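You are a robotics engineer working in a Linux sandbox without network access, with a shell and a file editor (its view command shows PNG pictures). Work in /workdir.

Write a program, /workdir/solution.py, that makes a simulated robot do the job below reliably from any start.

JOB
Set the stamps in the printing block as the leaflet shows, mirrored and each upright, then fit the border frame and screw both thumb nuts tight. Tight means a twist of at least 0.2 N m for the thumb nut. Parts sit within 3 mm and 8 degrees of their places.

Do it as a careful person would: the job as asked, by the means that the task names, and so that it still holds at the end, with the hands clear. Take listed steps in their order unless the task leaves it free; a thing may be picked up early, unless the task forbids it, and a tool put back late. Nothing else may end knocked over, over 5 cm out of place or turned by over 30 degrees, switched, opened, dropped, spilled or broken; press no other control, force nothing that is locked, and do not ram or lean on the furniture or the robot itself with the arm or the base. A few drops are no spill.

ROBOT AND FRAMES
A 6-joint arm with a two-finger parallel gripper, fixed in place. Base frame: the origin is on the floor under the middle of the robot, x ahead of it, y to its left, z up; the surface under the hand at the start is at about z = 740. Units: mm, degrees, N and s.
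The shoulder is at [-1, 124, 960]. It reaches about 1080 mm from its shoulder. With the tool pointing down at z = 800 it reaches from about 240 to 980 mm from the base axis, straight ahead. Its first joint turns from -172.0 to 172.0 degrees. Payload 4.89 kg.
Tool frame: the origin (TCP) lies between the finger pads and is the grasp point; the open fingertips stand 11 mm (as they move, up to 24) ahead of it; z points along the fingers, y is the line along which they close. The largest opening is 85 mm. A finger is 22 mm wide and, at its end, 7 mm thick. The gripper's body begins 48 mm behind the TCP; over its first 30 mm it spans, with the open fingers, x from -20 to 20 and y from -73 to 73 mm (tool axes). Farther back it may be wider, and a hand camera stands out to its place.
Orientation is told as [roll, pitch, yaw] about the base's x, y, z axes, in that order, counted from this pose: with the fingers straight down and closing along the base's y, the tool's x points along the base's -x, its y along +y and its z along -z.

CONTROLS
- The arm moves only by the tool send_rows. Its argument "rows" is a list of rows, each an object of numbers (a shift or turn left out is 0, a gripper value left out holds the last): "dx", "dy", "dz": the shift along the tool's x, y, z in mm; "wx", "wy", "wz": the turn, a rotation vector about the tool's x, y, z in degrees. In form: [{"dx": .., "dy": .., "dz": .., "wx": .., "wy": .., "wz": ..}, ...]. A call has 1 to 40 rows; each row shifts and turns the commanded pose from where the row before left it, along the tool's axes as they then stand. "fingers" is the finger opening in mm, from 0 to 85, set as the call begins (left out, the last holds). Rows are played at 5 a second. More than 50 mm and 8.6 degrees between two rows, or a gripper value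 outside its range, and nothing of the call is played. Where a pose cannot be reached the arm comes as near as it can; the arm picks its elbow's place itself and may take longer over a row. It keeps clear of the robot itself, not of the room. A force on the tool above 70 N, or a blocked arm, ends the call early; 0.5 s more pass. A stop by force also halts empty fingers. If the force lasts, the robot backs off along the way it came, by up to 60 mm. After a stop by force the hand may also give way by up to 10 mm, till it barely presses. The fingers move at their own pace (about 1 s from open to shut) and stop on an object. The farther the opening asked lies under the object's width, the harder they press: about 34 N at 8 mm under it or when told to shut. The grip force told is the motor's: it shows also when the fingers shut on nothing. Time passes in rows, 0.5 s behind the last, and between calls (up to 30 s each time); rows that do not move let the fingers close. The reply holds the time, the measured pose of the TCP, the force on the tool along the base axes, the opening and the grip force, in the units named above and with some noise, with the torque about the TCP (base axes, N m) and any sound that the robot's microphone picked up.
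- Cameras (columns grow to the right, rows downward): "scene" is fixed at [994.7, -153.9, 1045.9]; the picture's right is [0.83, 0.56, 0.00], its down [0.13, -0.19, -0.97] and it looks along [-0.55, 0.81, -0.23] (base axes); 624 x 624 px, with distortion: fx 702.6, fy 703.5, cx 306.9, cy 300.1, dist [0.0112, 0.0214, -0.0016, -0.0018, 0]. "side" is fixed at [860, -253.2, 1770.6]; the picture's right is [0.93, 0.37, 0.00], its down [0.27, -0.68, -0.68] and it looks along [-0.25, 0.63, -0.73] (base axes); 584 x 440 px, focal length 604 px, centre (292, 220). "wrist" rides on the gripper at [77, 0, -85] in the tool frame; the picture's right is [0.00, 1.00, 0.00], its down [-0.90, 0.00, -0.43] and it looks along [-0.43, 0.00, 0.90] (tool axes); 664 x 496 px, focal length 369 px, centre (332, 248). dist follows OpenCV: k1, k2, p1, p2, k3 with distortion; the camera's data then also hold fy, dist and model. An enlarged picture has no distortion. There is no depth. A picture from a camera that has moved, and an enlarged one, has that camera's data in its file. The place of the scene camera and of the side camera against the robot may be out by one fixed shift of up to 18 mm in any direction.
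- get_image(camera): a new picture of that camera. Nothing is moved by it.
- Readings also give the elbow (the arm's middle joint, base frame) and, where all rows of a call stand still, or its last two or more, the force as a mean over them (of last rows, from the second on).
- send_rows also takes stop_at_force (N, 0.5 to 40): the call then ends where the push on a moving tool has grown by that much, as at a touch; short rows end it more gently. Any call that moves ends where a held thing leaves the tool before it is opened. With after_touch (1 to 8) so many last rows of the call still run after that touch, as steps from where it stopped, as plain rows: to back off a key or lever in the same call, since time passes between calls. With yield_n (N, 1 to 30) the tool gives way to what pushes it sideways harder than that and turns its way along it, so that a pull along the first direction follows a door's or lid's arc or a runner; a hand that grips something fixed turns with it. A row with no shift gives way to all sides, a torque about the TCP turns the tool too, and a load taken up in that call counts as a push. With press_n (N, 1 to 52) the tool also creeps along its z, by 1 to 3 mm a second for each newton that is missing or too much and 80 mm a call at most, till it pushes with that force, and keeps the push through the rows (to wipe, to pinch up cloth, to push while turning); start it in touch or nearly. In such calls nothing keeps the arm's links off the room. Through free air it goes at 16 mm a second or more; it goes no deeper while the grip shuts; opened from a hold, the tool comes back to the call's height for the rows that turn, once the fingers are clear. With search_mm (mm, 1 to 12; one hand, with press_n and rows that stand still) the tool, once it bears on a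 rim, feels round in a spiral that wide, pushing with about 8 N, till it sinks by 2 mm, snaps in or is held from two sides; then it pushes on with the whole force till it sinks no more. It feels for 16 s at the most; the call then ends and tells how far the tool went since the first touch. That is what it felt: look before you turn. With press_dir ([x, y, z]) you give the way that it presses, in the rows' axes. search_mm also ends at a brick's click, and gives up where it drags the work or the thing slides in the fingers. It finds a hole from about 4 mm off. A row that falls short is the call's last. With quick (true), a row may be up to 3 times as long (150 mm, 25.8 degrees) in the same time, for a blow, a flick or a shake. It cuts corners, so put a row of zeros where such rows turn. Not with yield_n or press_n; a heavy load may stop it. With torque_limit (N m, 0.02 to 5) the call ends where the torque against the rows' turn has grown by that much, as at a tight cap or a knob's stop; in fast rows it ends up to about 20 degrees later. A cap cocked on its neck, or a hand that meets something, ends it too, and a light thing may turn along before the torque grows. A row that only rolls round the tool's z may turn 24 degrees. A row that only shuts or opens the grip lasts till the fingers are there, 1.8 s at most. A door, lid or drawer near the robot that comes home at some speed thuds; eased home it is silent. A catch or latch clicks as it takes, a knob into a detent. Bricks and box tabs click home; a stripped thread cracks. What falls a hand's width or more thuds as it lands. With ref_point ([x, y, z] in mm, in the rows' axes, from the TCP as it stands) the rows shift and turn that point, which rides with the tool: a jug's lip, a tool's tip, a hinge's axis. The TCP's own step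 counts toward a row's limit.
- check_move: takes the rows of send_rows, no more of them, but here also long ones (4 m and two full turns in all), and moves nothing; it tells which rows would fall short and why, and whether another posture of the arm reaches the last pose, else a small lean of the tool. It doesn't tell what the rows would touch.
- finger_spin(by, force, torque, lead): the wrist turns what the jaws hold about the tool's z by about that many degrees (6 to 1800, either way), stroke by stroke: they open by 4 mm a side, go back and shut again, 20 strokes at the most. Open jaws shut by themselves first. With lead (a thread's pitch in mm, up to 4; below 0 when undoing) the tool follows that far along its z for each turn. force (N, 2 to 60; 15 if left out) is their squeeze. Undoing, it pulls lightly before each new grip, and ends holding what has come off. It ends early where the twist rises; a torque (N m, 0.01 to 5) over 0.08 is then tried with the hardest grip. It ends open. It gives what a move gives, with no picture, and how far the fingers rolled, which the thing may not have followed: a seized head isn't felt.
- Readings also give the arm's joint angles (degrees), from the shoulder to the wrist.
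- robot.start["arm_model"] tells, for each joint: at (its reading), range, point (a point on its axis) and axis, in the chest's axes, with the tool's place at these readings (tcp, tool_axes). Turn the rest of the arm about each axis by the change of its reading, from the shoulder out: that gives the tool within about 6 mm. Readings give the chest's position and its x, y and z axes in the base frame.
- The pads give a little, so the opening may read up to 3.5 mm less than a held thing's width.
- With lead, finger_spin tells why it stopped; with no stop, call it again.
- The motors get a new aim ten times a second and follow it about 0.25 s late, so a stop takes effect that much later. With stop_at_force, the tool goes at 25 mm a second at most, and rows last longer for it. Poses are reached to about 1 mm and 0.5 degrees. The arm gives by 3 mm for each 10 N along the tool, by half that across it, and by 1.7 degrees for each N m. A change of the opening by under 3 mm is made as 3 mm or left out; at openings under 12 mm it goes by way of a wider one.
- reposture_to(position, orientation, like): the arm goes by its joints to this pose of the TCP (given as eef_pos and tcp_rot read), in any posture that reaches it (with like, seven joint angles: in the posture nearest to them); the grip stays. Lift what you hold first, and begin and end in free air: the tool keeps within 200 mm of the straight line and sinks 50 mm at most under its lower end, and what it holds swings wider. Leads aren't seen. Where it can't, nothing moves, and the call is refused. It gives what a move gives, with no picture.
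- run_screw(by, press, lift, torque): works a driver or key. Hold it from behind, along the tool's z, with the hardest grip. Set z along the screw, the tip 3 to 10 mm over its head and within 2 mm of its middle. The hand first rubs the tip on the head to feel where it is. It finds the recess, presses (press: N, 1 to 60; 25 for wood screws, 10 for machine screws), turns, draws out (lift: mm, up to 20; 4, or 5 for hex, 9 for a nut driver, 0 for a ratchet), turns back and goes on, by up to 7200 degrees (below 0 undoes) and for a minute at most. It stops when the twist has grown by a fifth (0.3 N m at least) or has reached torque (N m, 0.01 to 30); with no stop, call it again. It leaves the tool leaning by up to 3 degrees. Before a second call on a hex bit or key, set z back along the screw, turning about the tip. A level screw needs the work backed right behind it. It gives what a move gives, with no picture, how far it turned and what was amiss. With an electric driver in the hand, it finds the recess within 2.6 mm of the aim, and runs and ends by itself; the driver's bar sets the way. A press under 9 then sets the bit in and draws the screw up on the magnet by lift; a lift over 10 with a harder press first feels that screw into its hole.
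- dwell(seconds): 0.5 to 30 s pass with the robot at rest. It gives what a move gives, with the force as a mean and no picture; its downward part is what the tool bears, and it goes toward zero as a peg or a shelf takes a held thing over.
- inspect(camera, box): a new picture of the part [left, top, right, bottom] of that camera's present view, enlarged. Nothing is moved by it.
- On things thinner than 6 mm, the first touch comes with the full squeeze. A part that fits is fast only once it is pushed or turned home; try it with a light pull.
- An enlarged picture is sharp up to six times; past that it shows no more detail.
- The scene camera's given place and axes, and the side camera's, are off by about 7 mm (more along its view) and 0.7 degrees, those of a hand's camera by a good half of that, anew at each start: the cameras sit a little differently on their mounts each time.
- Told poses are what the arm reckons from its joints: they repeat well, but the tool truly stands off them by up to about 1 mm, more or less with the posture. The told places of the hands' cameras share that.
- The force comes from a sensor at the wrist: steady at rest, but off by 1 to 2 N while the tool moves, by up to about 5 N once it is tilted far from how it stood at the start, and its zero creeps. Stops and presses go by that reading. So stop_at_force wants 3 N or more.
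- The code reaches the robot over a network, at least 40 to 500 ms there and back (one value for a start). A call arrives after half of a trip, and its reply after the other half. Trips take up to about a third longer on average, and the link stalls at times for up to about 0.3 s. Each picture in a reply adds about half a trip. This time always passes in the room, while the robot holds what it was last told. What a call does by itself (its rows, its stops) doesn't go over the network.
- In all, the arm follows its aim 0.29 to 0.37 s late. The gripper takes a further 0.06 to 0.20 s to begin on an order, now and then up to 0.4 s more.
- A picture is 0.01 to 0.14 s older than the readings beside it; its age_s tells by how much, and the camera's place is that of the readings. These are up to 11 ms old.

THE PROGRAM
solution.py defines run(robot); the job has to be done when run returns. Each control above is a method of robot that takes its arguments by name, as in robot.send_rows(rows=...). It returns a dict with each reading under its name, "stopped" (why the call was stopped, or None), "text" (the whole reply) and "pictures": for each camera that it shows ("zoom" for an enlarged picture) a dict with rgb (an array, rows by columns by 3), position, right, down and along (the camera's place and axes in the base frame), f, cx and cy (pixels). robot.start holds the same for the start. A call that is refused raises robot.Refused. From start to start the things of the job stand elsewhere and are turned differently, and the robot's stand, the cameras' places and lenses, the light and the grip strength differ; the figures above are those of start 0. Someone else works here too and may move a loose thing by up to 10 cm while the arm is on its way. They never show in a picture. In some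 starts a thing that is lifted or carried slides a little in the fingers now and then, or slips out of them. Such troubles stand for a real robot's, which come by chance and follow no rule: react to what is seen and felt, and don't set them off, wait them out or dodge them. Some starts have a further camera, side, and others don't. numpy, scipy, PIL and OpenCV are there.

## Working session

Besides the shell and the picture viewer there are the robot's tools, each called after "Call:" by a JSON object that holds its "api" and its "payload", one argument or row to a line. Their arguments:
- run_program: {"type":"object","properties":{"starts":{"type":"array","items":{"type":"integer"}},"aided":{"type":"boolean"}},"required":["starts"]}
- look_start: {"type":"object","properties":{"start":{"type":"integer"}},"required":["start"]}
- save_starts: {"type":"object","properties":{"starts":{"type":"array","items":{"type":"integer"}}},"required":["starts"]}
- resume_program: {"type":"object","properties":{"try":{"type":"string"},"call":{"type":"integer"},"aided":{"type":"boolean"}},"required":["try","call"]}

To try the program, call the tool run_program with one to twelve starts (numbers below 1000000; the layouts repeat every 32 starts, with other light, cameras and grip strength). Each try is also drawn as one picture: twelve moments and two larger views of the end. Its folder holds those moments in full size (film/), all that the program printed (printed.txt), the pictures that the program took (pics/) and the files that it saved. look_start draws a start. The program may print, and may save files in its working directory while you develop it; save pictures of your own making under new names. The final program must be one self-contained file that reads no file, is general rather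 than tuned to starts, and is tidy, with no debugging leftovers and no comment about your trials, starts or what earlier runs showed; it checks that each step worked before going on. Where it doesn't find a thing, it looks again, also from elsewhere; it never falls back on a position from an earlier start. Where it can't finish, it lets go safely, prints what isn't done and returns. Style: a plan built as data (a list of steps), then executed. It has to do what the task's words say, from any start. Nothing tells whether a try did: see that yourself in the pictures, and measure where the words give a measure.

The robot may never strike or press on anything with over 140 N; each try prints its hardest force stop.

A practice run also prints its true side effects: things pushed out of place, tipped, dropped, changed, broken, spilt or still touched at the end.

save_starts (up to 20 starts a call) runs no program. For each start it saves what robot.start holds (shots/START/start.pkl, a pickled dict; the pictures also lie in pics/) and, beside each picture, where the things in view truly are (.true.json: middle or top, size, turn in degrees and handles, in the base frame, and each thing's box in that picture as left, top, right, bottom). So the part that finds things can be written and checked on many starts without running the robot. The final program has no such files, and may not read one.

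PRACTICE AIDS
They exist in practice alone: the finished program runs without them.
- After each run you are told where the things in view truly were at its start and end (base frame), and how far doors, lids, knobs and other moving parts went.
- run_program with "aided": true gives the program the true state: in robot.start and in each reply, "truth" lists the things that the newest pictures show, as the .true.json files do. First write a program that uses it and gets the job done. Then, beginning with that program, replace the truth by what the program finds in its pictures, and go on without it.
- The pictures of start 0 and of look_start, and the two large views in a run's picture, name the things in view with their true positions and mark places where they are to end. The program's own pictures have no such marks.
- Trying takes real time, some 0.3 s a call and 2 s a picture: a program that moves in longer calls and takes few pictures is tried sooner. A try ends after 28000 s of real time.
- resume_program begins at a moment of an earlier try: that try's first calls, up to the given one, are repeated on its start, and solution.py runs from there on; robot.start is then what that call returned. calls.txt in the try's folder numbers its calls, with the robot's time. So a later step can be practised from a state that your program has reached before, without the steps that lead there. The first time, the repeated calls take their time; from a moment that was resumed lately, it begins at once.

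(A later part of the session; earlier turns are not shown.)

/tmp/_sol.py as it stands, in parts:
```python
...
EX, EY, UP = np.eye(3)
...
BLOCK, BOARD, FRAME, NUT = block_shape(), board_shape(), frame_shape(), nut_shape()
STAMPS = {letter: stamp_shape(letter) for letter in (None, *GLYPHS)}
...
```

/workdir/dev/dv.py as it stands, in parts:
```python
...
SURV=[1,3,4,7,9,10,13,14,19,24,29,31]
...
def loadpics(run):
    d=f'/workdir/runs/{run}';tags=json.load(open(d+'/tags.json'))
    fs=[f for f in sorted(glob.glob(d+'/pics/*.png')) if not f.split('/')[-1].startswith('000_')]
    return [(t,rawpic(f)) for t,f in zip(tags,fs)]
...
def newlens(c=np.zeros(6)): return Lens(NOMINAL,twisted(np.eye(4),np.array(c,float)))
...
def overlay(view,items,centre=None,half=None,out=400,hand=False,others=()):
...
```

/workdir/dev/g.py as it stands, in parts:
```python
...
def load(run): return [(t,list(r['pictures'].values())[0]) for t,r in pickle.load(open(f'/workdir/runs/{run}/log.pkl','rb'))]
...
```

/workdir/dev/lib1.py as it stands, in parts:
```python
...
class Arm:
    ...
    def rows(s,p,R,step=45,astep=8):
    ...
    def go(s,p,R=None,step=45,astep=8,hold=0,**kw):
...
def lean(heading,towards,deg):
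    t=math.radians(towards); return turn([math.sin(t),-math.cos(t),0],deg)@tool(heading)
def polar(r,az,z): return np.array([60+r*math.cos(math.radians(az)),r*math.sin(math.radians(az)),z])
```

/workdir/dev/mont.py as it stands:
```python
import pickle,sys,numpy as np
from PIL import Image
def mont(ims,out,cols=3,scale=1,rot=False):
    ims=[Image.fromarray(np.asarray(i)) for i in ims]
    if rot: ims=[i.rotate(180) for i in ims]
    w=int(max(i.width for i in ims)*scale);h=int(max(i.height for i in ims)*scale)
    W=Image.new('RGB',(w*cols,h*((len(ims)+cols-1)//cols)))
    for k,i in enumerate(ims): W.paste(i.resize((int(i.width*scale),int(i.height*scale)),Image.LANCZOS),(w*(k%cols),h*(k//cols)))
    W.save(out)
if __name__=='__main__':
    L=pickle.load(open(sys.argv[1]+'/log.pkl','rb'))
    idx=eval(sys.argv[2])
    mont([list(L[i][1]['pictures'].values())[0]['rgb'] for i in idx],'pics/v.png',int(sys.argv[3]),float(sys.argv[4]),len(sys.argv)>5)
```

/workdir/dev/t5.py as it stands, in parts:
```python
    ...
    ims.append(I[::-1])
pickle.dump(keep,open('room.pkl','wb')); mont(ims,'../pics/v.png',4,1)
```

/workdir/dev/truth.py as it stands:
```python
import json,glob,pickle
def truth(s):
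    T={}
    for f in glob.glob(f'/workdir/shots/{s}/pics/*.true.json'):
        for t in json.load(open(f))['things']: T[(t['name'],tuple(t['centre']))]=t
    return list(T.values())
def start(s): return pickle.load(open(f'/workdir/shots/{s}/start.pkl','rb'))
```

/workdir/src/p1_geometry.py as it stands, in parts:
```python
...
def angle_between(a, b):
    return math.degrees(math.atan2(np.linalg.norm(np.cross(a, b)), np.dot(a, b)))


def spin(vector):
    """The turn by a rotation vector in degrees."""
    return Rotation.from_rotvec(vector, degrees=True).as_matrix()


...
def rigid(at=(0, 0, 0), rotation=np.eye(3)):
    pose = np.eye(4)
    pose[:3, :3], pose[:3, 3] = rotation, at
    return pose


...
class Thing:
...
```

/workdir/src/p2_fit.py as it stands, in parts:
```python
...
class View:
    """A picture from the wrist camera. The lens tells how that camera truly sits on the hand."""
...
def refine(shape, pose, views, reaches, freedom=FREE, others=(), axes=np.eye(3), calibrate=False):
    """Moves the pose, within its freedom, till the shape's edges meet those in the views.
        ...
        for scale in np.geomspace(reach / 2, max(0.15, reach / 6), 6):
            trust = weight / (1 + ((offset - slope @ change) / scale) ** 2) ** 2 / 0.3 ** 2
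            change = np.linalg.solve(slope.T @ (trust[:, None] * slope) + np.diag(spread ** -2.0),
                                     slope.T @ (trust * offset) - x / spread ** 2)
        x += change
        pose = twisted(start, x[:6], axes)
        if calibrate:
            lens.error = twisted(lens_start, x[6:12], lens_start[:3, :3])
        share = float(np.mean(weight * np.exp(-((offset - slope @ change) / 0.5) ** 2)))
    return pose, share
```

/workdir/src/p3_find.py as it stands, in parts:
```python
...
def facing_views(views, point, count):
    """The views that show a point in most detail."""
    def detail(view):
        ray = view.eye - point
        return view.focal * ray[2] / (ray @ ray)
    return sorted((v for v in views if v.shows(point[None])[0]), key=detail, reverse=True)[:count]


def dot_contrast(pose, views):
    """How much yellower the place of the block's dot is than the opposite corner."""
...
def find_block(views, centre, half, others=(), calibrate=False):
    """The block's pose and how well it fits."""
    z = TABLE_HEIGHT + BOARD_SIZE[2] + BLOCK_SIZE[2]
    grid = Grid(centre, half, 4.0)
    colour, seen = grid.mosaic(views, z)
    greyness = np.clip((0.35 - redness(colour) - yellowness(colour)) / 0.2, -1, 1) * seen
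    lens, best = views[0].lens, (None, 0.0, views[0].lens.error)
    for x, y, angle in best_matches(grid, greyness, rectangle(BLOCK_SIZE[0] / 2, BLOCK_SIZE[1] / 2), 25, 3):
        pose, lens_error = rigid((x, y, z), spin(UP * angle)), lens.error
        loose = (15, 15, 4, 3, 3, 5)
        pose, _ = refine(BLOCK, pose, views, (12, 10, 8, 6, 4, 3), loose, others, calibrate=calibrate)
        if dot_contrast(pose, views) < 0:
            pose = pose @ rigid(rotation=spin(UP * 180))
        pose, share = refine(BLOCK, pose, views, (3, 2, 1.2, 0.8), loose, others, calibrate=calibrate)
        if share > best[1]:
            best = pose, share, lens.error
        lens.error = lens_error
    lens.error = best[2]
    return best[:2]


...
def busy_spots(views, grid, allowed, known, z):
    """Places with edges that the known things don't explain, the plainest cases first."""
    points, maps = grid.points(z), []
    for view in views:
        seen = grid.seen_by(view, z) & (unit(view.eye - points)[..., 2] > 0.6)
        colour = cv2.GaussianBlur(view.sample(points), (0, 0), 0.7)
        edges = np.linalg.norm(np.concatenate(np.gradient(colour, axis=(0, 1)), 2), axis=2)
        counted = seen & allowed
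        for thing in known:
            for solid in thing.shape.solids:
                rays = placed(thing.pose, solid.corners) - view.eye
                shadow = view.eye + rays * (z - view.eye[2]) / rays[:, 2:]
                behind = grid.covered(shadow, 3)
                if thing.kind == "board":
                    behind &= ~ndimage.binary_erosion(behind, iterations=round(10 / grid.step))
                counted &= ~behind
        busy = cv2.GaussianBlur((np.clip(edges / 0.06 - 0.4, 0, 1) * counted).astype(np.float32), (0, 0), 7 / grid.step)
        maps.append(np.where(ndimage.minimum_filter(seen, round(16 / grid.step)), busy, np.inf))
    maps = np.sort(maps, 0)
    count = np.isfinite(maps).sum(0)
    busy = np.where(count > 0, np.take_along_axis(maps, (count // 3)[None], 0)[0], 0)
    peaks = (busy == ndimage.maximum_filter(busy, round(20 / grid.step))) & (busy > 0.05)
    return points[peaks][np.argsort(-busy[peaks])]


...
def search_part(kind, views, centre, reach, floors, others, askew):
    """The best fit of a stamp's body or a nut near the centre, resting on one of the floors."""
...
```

View /workdir/pics/v.png

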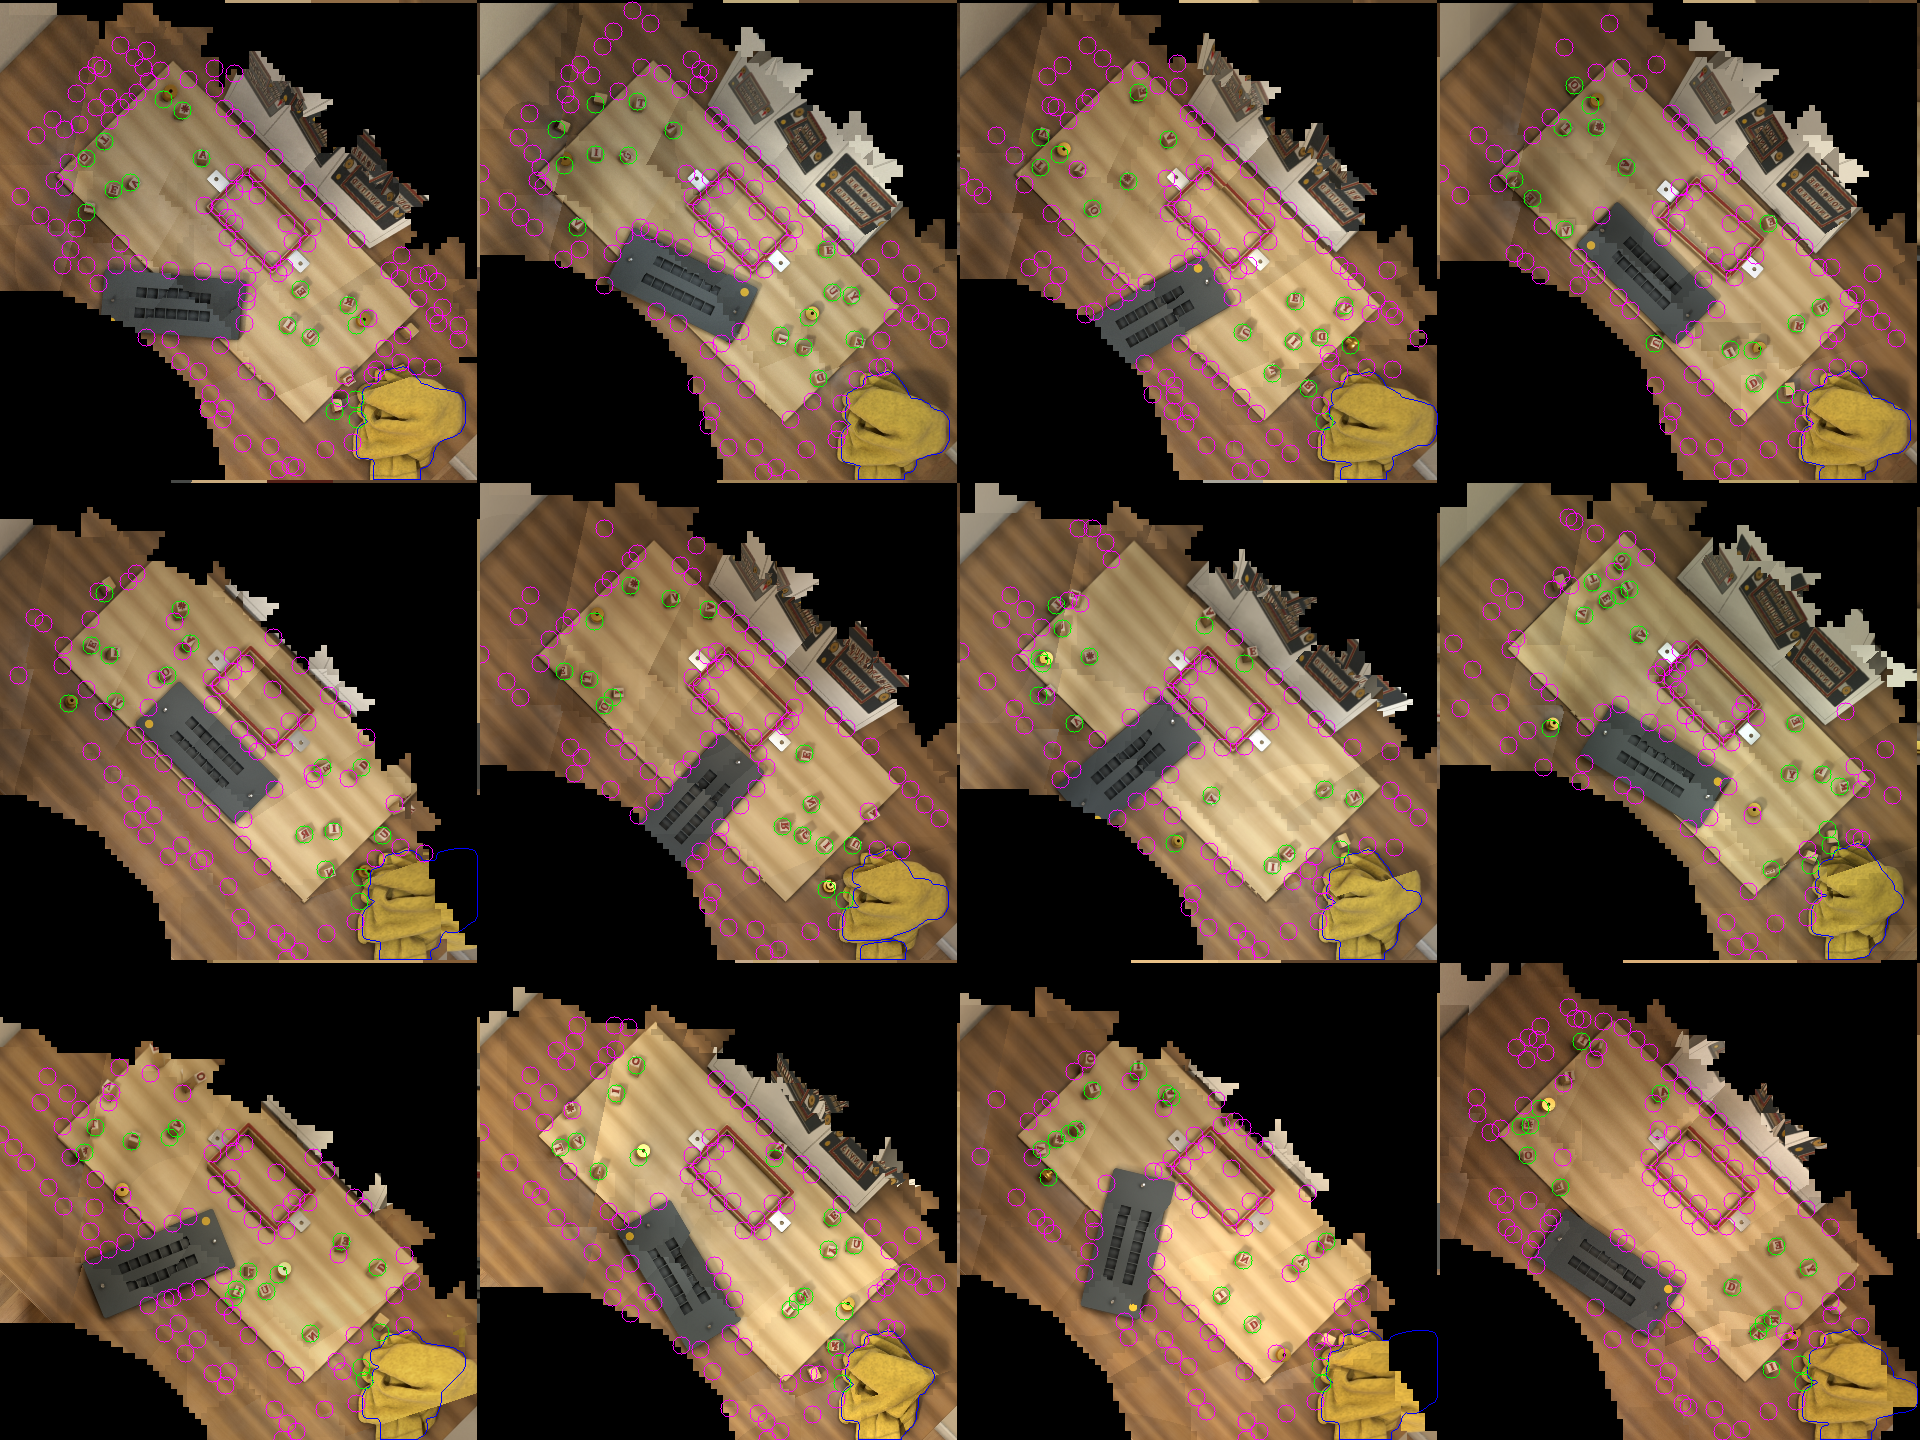

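```bash
cd /workdir/src; python3 - <<'E'
s=open('p3_find.py').read()
old=s[s.index("        pose, lens_error = rigid((x, y, z)"):s.index("        if share > best[1]:")]
new='''        pose, lens_error = rigid((x, y, z), spin(UP * angle)), lens.error
        for reaches in ((14, 12, 10, 8, 6, 4, 3), (8, 6, 4, 3, 2, 2), (3, 2, 1.2, 0.8, 0.8)):
            pose, share = refine(BLOCK, pose, views, reaches, (15, 15, 6, 4, 4, 5), others, calibrate=calibrate)
            if dot_contrast(pose, views) < -0.1:
                pose = pose @ rigid(rotation=spin(UP * 180))
'''
s=s.replace(old,new)
s=s.replace("np.clip(edges / 0.06 - 0.4, 0, 1)","np.clip(edges / 0.07 - 0.7, 0, 1)").replace("(busy > 0.05)","(busy > 0.03)")
open('p3_find.py','w').write(s)
s=open('p2_fit.py').read()
s=s.replace("""        share = float(np.mean(weight * np.exp(-((offset - slope @ change) / 0.5) ** 2)))""","""        share = float(np.mean(weight * np.exp(-((offset - slope @ change) / max(0.5, reach / 2)) ** 2)))""")
open('p2_fit.py','w').write(s)
E
cd ../dev; sed -i 's/; mont(ims.*//' t5.py; python3 t5.py | cut -c1-150; cat > t6.py <<'E'
from dv import *
R=pickle.load(open('room.pkl','rb')); res={}
for s in map(int,sys.argv[2:]):
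    k=R[s]; lens=newlens(k['lens']); F=[View(p,lens,85) for t,p in loadpics(f'011_start{s}') if t=='fine']
    T=[t for t in truth(s) if 'stamp' in t['name']]; C=np.array([t['centre'] for t in T]); t0=time.time()
    known=[Thing('block',BLOCK,k['block']),Thing('frame',FRAME,k['frame'])]; rows=[]
    for p in k['spots'][:26]:
        V=facing_views(F,p,5)
        if len(V)<2: continue
        a=search_part('stamp',V,p,18,[740.7,748.7],known,False); b=search_part('nut',V,p,18,[740.7,748.7],known,False)
        d=np.linalg.norm(C-a[0][:3,3],axis=1); j=d.argmin()
        rows.append((p,a,b,d[j],j))
    res[s]=rows
    tr=[r for r in rows if r[3]<3]; fa=[r for r in rows if r[3]>=3]
    print(s,'found',len({r[4] for r in tr}),'/',len(T),'true',np.sort([r[1][1] for r in tr])[[0,1,2,-1]],'nut-on-stamp',max(r[2][1] for r in tr).__round__(2),'| false stamp',np.sort([r[1][1] for r in fa])[::-1][:4],'nut',np.sort([r[2][1] for r in fa])[::-1][:5],round(time.time()-t0),[(T[j]['name'][7],T[j]['tilt']) for j in range(len(T)) if j not in {r[4] for r in tr}],flush=True)
pickle.dump(res,open(f'parts{sys.argv[1]}.pkl','wb'))
E
export OMP_NUM_THREADS=1 OPENBLAS_NUM_THREADS=1; python3 t6.py a 1 3 4 7 9 10 & python3 t6.py b 13 14 19 24 29 31; wait
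```

```text
1 blk [ 0.71  0.85 13.75  0.02  0.  ] board [540.76 550.53 747.93] -45.1 0.61 fr [576.65 586.46 750.03] 0.88 spots 66 14 12.2 23 12
3 blk [0.63 0.78 4.01 0.   0.  ] board [530.96 487.39 748.31] -45.1 0.5 fr [567.92 524.9  749.16] 0.69 spots 72 14 15.5 13 12
4 blk [ 0.37  0.82 33.76  0.    0.  ] board [564.42 521.99 748.92] -45.2 0.54 fr [602.25 560.31 750.23] 0.72 spots 63 14 10.4 16 11
7 blk [ 0.51  0.85 11.07  0.11  0.01] board [529.29 486.13 747.85] -44.9 0.61 fr [588.73 506.45 748.87] 0.8 spots 58 14 13.3 15 10
9 blk [0.57 0.86 6.19 0.   0.  ] board [636.7  592.93 748.66] -45.0 0.54 fr [674.05 630.9  749.34] 0.77 spots 61 14 15.9 32 10
10 blk [ 0.43  0.88 12.24  0.    0.  ] board [527.93 556.67 747.78] -45.0 0.61 fr [566.06 594.76 749.89] 0.88 spots 56 14 11.0 17 10
13 blk [ 0.41  0.8  17.46  0.    0.  ] board [492.71 592.47 747.99] -45.0 0.41 fr [531.39 631.24 749.26] 0.66 spots 55 14 12.6 21 10
14 blk [ 0.53  0.82 16.36  0.    0.  ] board [438.22 543.25 746.76] -39.8 0.11 fr [495.72 595.21 749.43] 0.73 spots 60 14 15.8 28 11
19 blk [0.51 0.8  8.78 0.01 0.  ] board [530.05 698.87 748.72] -44.8 0.55 fr [567.74 736.34 750.18] 0.74 spots 65 14 24.3 41 10
24 blk [0.76 0.88 4.08 0.   0.  ] board [457.78 627.83 747.14] -45.0 0.66 fr [496.02 664.95 749.23] 0.91 spots 55 14 12.0 18 10
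29 blk [0.63 0.83 7.43 0.   0.01] board [635.9  593.38 749.2 ] -45.1 0.58 fr [673.02 630.35 750.32] 0.76 spots 60 14 17.1 29 10
31 blk [0.71 0.85 1.85 0.01 0.  ] board [635.58 521.4  748.85] -45.1 0.5 fr [673.76 559.76 749.69] 0.8 spots 70 14 14.5 32 10
13 found 14 / 14 true [0.69 0.7  0.72 0.82] nut-on-stamp 0.4 | false stamp [0.4  0.38 0.37 0.36] nut [0.59 0.53 0.53 0.26 0.25] 21 []
1 found 14 / 14 true [0.72 0.74 0.74 0.84] nut-on-stamp 0.47 | false stamp [0.42 0.41 0.39 0.39] nut [0.57 0.55 0.32 0.31 0.29] 22 []
14 found 14 / 14 true [0.67 0.73 0.73 0.87] nut-on-stamp 0.38 | false stamp [0.46 0.4  0.36 0.34] nut [0.51 0.46 0.42 0.34 0.32] 22 []
3 found 13 / 14 true [0.57 0.64 0.64 0.86] nut-on-stamp 0.38 | false stamp [0.8  0.46 0.45 0.44] nut [0.6  0.55 0.35 0.35 0.35] 23 [('e', 90)]
19 found 13 / 14 true [0.67 0.68 0.68 0.82] nut-on-stamp 0.43 | false stamp [0.52 0.46 0.43 0.42] nut [0.62 0.54 0.31 0.31 0.29] 20 [('e', 0)]
4 found 14 / 14 true [0.68 0.73 0.74 0.84] nut-on-stamp 0.43 | false stamp [0.45 0.43 0.39 0.38] nut [0.58 0.34 0.33 0.33 0.32] 21 []
24 found 13 / 14 true [0.7  0.72 0.73 0.82] nut-on-stamp 0.42 | false stamp [0.69 0.47 0.43 0.42] nut [0.59 0.53 0.4  0.36 0.34] 20 [('r', 21)]
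7 found 14 / 14 true [0.73 0.74 0.75 0.87] nut-on-stamp 0.5 | false stamp [0.44 0.42 0.42 0.42] nut [0.63 0.54 0.47 0.39 0.33] 22 []
29 found 14 / 14 true [0.67 0.68 0.7  0.81] nut-on-stamp 0.41 | false stamp [0.59 0.52 0.47 0.4 ] nut [0.65 0.63 0.56 0.35 0.32] 20 []
9 found 14 / 14 true [0.68 0.68 0.68 0.81] nut-on-stamp 0.38 | false stamp [0.59 0.48 0.46 0.42] nut [0.53 0.52 0.34 0.33 0.29] 20 []
31 found 13 / 14 true [0.64 0.72 0.72 0.86] nut-on-stamp 0.42 | false stamp [0.48 0.44 0.41 0.41] nut [0.55 0.53 0.38 0.36 0.35] 21 [('u', 90)]
10 found 14 / 14 true [0.72 0.73 0.75 0.86] nut-on-stamp 0.39 | false stamp [0.4  0.4  0.39 0.38] nut [0.64 0.53 0.39 0.33 0.33] 21 []
```

```bash
cd /workdir/dev; cat > t7.py <<'E'
from dv import *
R=pickle.load(open('room.pkl','rb')); res={**pickle.load(open('partsa.pkl','rb')),**pickle.load(open('partsb.pkl','rb'))}
ims=[]
for s in SURV:
    k=R[s]; lens=newlens(k['lens']); F=[View(p,lens,85) for t,p in loadpics(f'011_start{s}') if t=='fine']; done=[]
    for p,a,b,d,j in res[s]:
        for kind,sh,(pose,q) in (('n',NUT,b),('s',STAMPS[None],a)):
            if kind=='n' and (q<.33 or d<3 or s not in(4,9,13,14,29,31,10)): continue
            if kind=='s' and (q<.5 or (d<3 and q>.6)): continue
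            if any(np.linalg.norm(pose[:3,3]-x)<3 for x in done): continue
            done.append(pose[:3,3]); V=facing_views(F,p,5)
            for v in (V[0],V[-1]):
                I=overlay(v,[(sh,pose)],pose[:3,3],24,180); cv2.putText(I,f'{s}{kind} {q:.2f} {angle_between(pose[:3,2],UP):.0f} {pose[2,3]:.0f}',(2,14),0,.5,(255,255,255),1); ims.append(I)
print(len(ims)); mont(ims[:70],'../pics/v.png',10,1)
E
python3 t7.py
```

```text
70
```

View /workdir/pics/v.png

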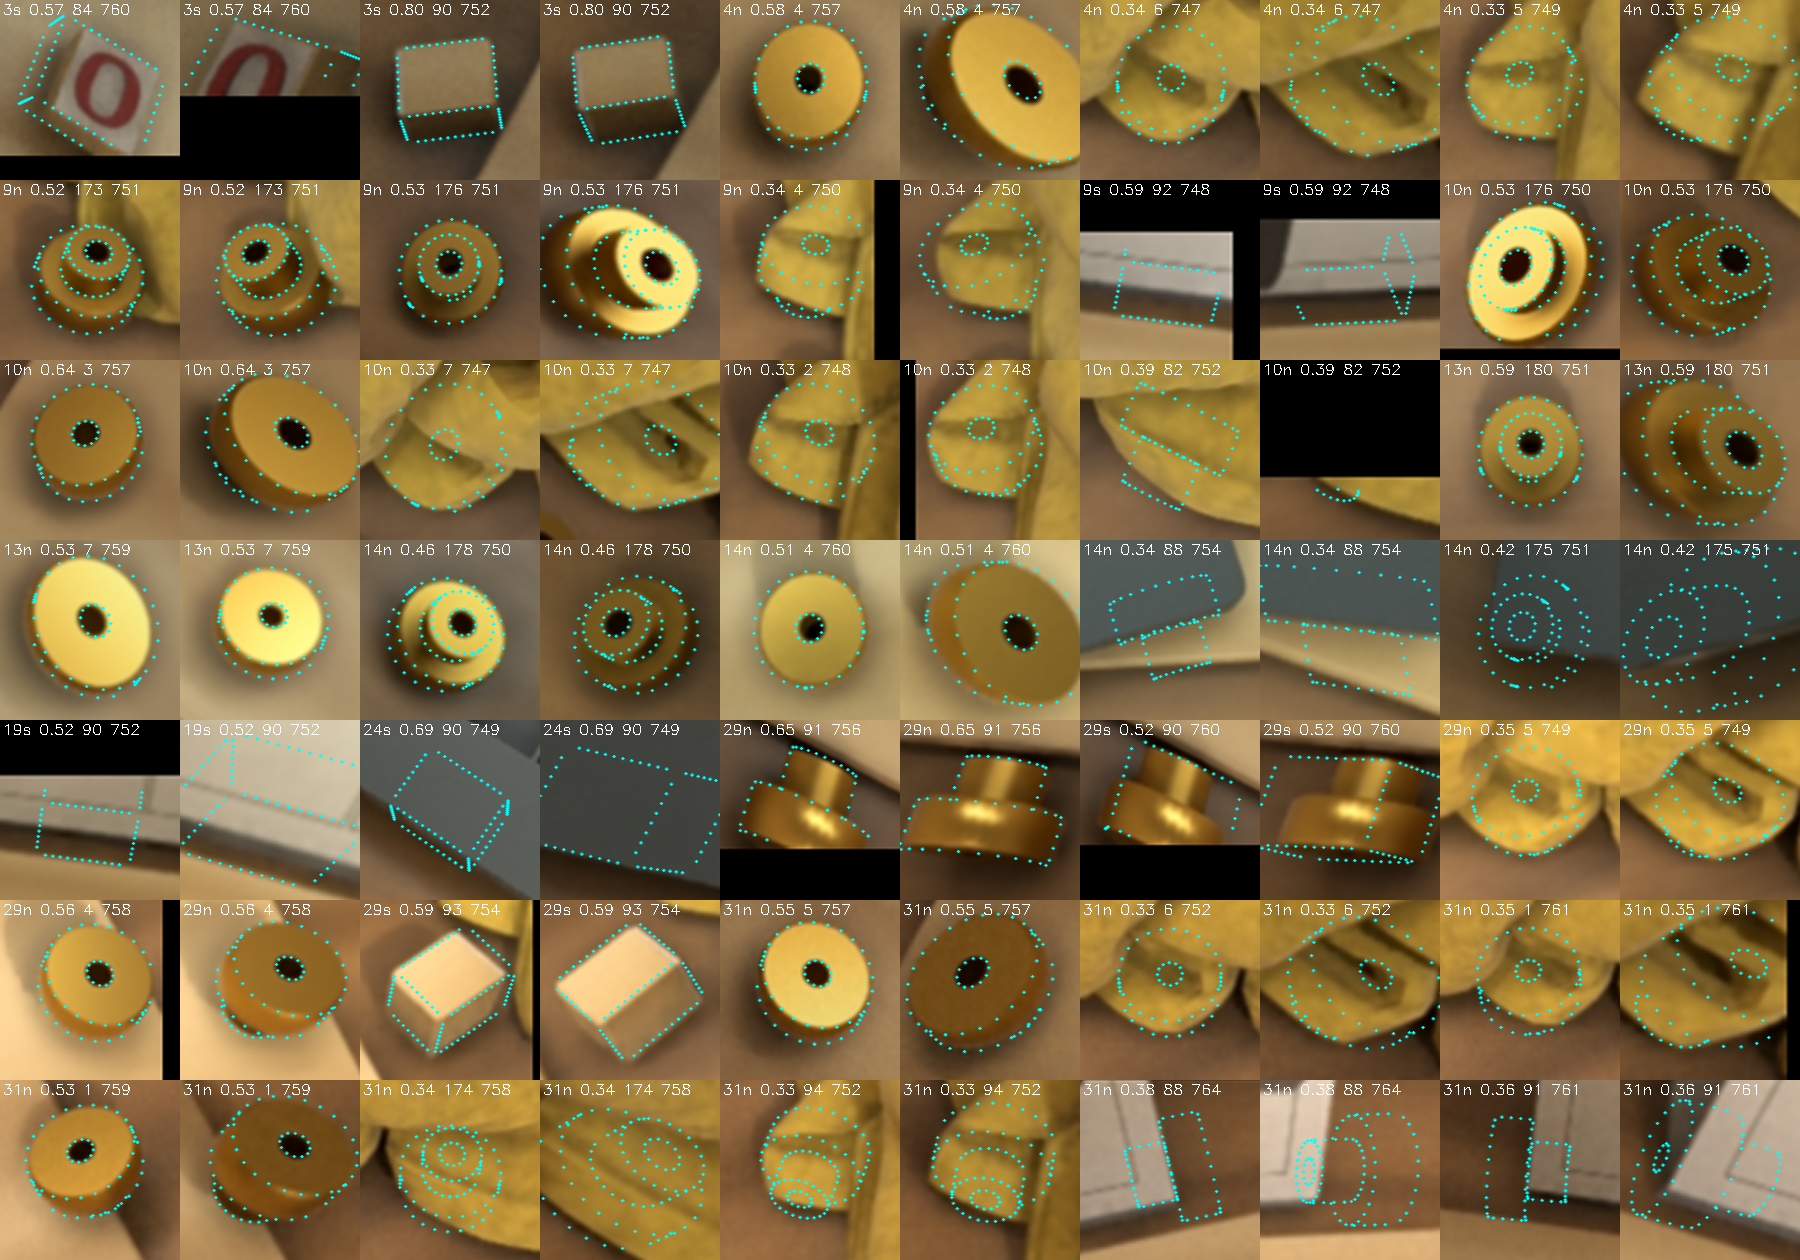

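```bash
cd /workdir
cp dev/lib1.py solution.py; cat >> solution.py <<'E'

def run(robot):
    a=Arm(robot); a.v=False
    a.go(polar(620,45,900),lean(45,45,0),hold=1)
    r=robot.check_move(rows=[dict(dz=10)]); print({k:v for k,v in r.items() if k!='pictures'})
    first=True
    for z,h,t,d in ((790,0,0,0),(790,90,0,0),(790,165,0,0),(1040,0,0,0),(1040,0,0,18),(900,0,0,30),(770,0,0,50),(770,170,0,50),(770,0,180,45),(770,170,180,50),(770,90,90,50),(770,-90,90,50),(770,90,-90,50),(770,-90,-90,50),(770,135,135,50),(770,-135,-135,50),(770,45,-135,50)):
        R=lean(45+h,45+t,d); p=polar(720,45,z)
        rows=a.rows(p,R,step=300,astep=20); n=len(rows)
        rows+=[dict(zip(('dx','dy','dz'),map(float,R.T@(polar(0,45,0)-polar(20,45,0)))))]*26
        r=robot.check_move(rows=rows)
        if first: print({k:v for k,v in r.items() if k!='pictures'}); first=False
        print(z,h,t,d,n,r['text'][:150].replace('\n',' '))
E
```

```text
(no output)
```

Call:
{"api": "run_program", "payload": {
  "starts": [0],
  "aided": true
}}

```text
start 0: the program ran to its end; ended at 6 s after 19 calls; force stops 0; side effects: none; picture: runs/012_start0/film.png
truly, at the start (base frame, mm): printing block middle [496.0, 525.0, 761.0], turned -45.0 degrees; letter y stamp middle [797.0, 312.0, 753.0], turned -46.0 degrees; letter o stamp middle [316.0, 612.0, 761.0], turned 84.0 degrees; letter u stamp middle [747.0, 287.0, 761.0], turned 134.0 degrees; flower stamp middle [377.0, 690.0, 761.0], turned 148.0 degrees; letter a stamp middle [471.0, 744.0, 761.0], turned -93.0 degrees; letter r stamp middle [687.0, 445.0, 761.0], turned -34.0 degrees; letter e stamp middle [616.0, 545.0, 761.0], turned 15.0 degrees; letter i stamp middle [853.0, 410.0, 761.0], turned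 71.0 degrees; letter n stamp middle [708.0, 375.0, 761.0], turned 124.0 degrees; letter v stamp middle [382.0, 888.0, 761.0], turned -124.0 degrees; letter i stamp middle [312.0, 779.0, 761.0], turned 59.0 degrees; letter t stamp middle [224.0, 789.0, 749.0], turned -139.0 degrees; letter e stamp middle [262.0, 623.0, 749.0], turned 137.0 degrees; letter d stamp middle [749.0, 458.0, 761.0], turned 57.0 degrees; border frame middle [632.0, 669.0, 756.0], turned 133.0 degrees
truly, at the end (base frame, mm): printing block middle [496.0, 525.0, 761.0], turned -45.0 degrees; letter y stamp middle [797.0, 312.0, 753.0], turned -46.0 degrees; letter o stamp middle [316.0, 612.0, 761.0], turned 84.0 degrees; letter u stamp middle [747.0, 287.0, 761.0], turned 134.0 degrees; flower stamp middle [377.0, 690.0, 761.0], turned 148.0 degrees; letter a stamp middle [471.0, 744.0, 761.0], turned -93.0 degrees; letter r stamp middle [687.0, 445.0, 761.0], turned -34.0 degrees; letter e stamp middle [616.0, 545.0, 761.0], turned 15.0 degrees; letter i stamp middle [853.0, 410.0, 761.0], turned 71.0 degrees; letter n stamp middle [708.0, 375.0, 761.0], turned 124.0 degrees; letter v stamp middle [382.0, 888.0, 761.0], turned -124.0 degrees; letter i stamp middle [312.0, 779.0, 761.0], turned 59.0 degrees; letter t stamp middle [224.0, 789.0, 749.0], turned -139.0 degrees; letter e stamp middle [262.0, 623.0, 749.0], turned 137.0 degrees; letter d stamp middle [749.0, 458.0, 761.0], turned 57.0 degrees; border frame middle [632.0, 669.0, 756.0], turned 133.0 degrees
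ould meet the robot's body; short by 8.0 mm and 0.0 degrees; another posture of the arm reaches
790 90 0 0 5 would fall short: row 28, 29, 30, 31 (row 28: the arm would meet the robot's body; short by 8.0 mm and 0.0 degrees; no clear posture reaches the last 
790 165 0 0 9 would fall short: row 13, 14, 15, 16, 17, 18, 19, 20, 21, 22, 23, 24, 25, 26, 27, 28, 29, 30, 31, 32, 33, 34, 35 (row 13: joint 6 at its end (1 is at 
1040 0 0 0 1 every row is in reach
1040 0 0 18 1 would fall short: row 27 (row 27: the arm can't take that pose from this posture; short by 8.0 mm and 0.0 degrees; no clear posture reaches the last p
900 0 0 30 2 would fall short: row 21, 22, 23, 24, 25, 26, 27, 28 (row 21: the arm would meet the robot's body; short by 20.0 mm and 0.0 degrees; no clear posture 
770 0 0 50 3 would fall short: row 17, 18, 19, 20, 21, 22, 23, 24, 25, 26, 27, 28, 29 (row 17: the arm would meet the robot's body; short by 11.0 mm and 0.0 degree
770 170 0 50 10 would fall short: row 10, 11, 12, 13, 14, 15, 16, 17, 18, 19, 20, 21, 22, 23, 24, 25, 26, 27, 28, 29, 30, 31, 32, 33, 34, 35, 36 (row 10: joint 6 at i
770 0 180 45 3 every row is in reach
770 170 180 50 10 would fall short: row 10, 21, 22, 23, 24, 25, 26, 27, 28, 29, 30, 31, 32, 33, 34, 35, 36 (row 10: joint 3 at its end (1 is at the shoulder); short by 
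770 90 90 50 6 would fall short: row 32 (row 32: the arm would meet the robot's body; short by 11.0 mm and 0.0 degrees; no clear posture reaches the last pose from h
770 -90 90 50 6 would fall short: row 32 (row 32: the arm would meet the robot's body; short by 11.0 mm and 0.0 degrees; no clear posture reaches the last pose from h
770 90 -90 50 6 would fall short: row 31, 32 (row 31: the arm would meet the robot's body; short by 15.0 mm and 0.0 degrees; no clear posture reaches the last pose fr
770 -90 -90 50 6 would fall short: row 31, 32 (row 31: the arm would meet the robot's body; short by 15.0 mm and 0.0 degrees; no clear posture reaches the last pose fr
770 135 135 50 8 would fall short: row 33, 34 (row 33: joint 6 at its end (1 is at the shoulder); short by 21.0 mm and 1.0 degrees; another posture of the arm reaches 
770 -135 -135 50 8 would fall short: row 34 (row 34: the arm would meet the robot's body; short by 6.0 mm and 0.0 degrees; no clear posture reaches the last pose from he
770 45 -135 50 4 would fall short: row 30 (row 30: the arm would meet the robot's body; short by 6.0 mm and 0.0 degrees; no clear posture reaches the last pose from he
```

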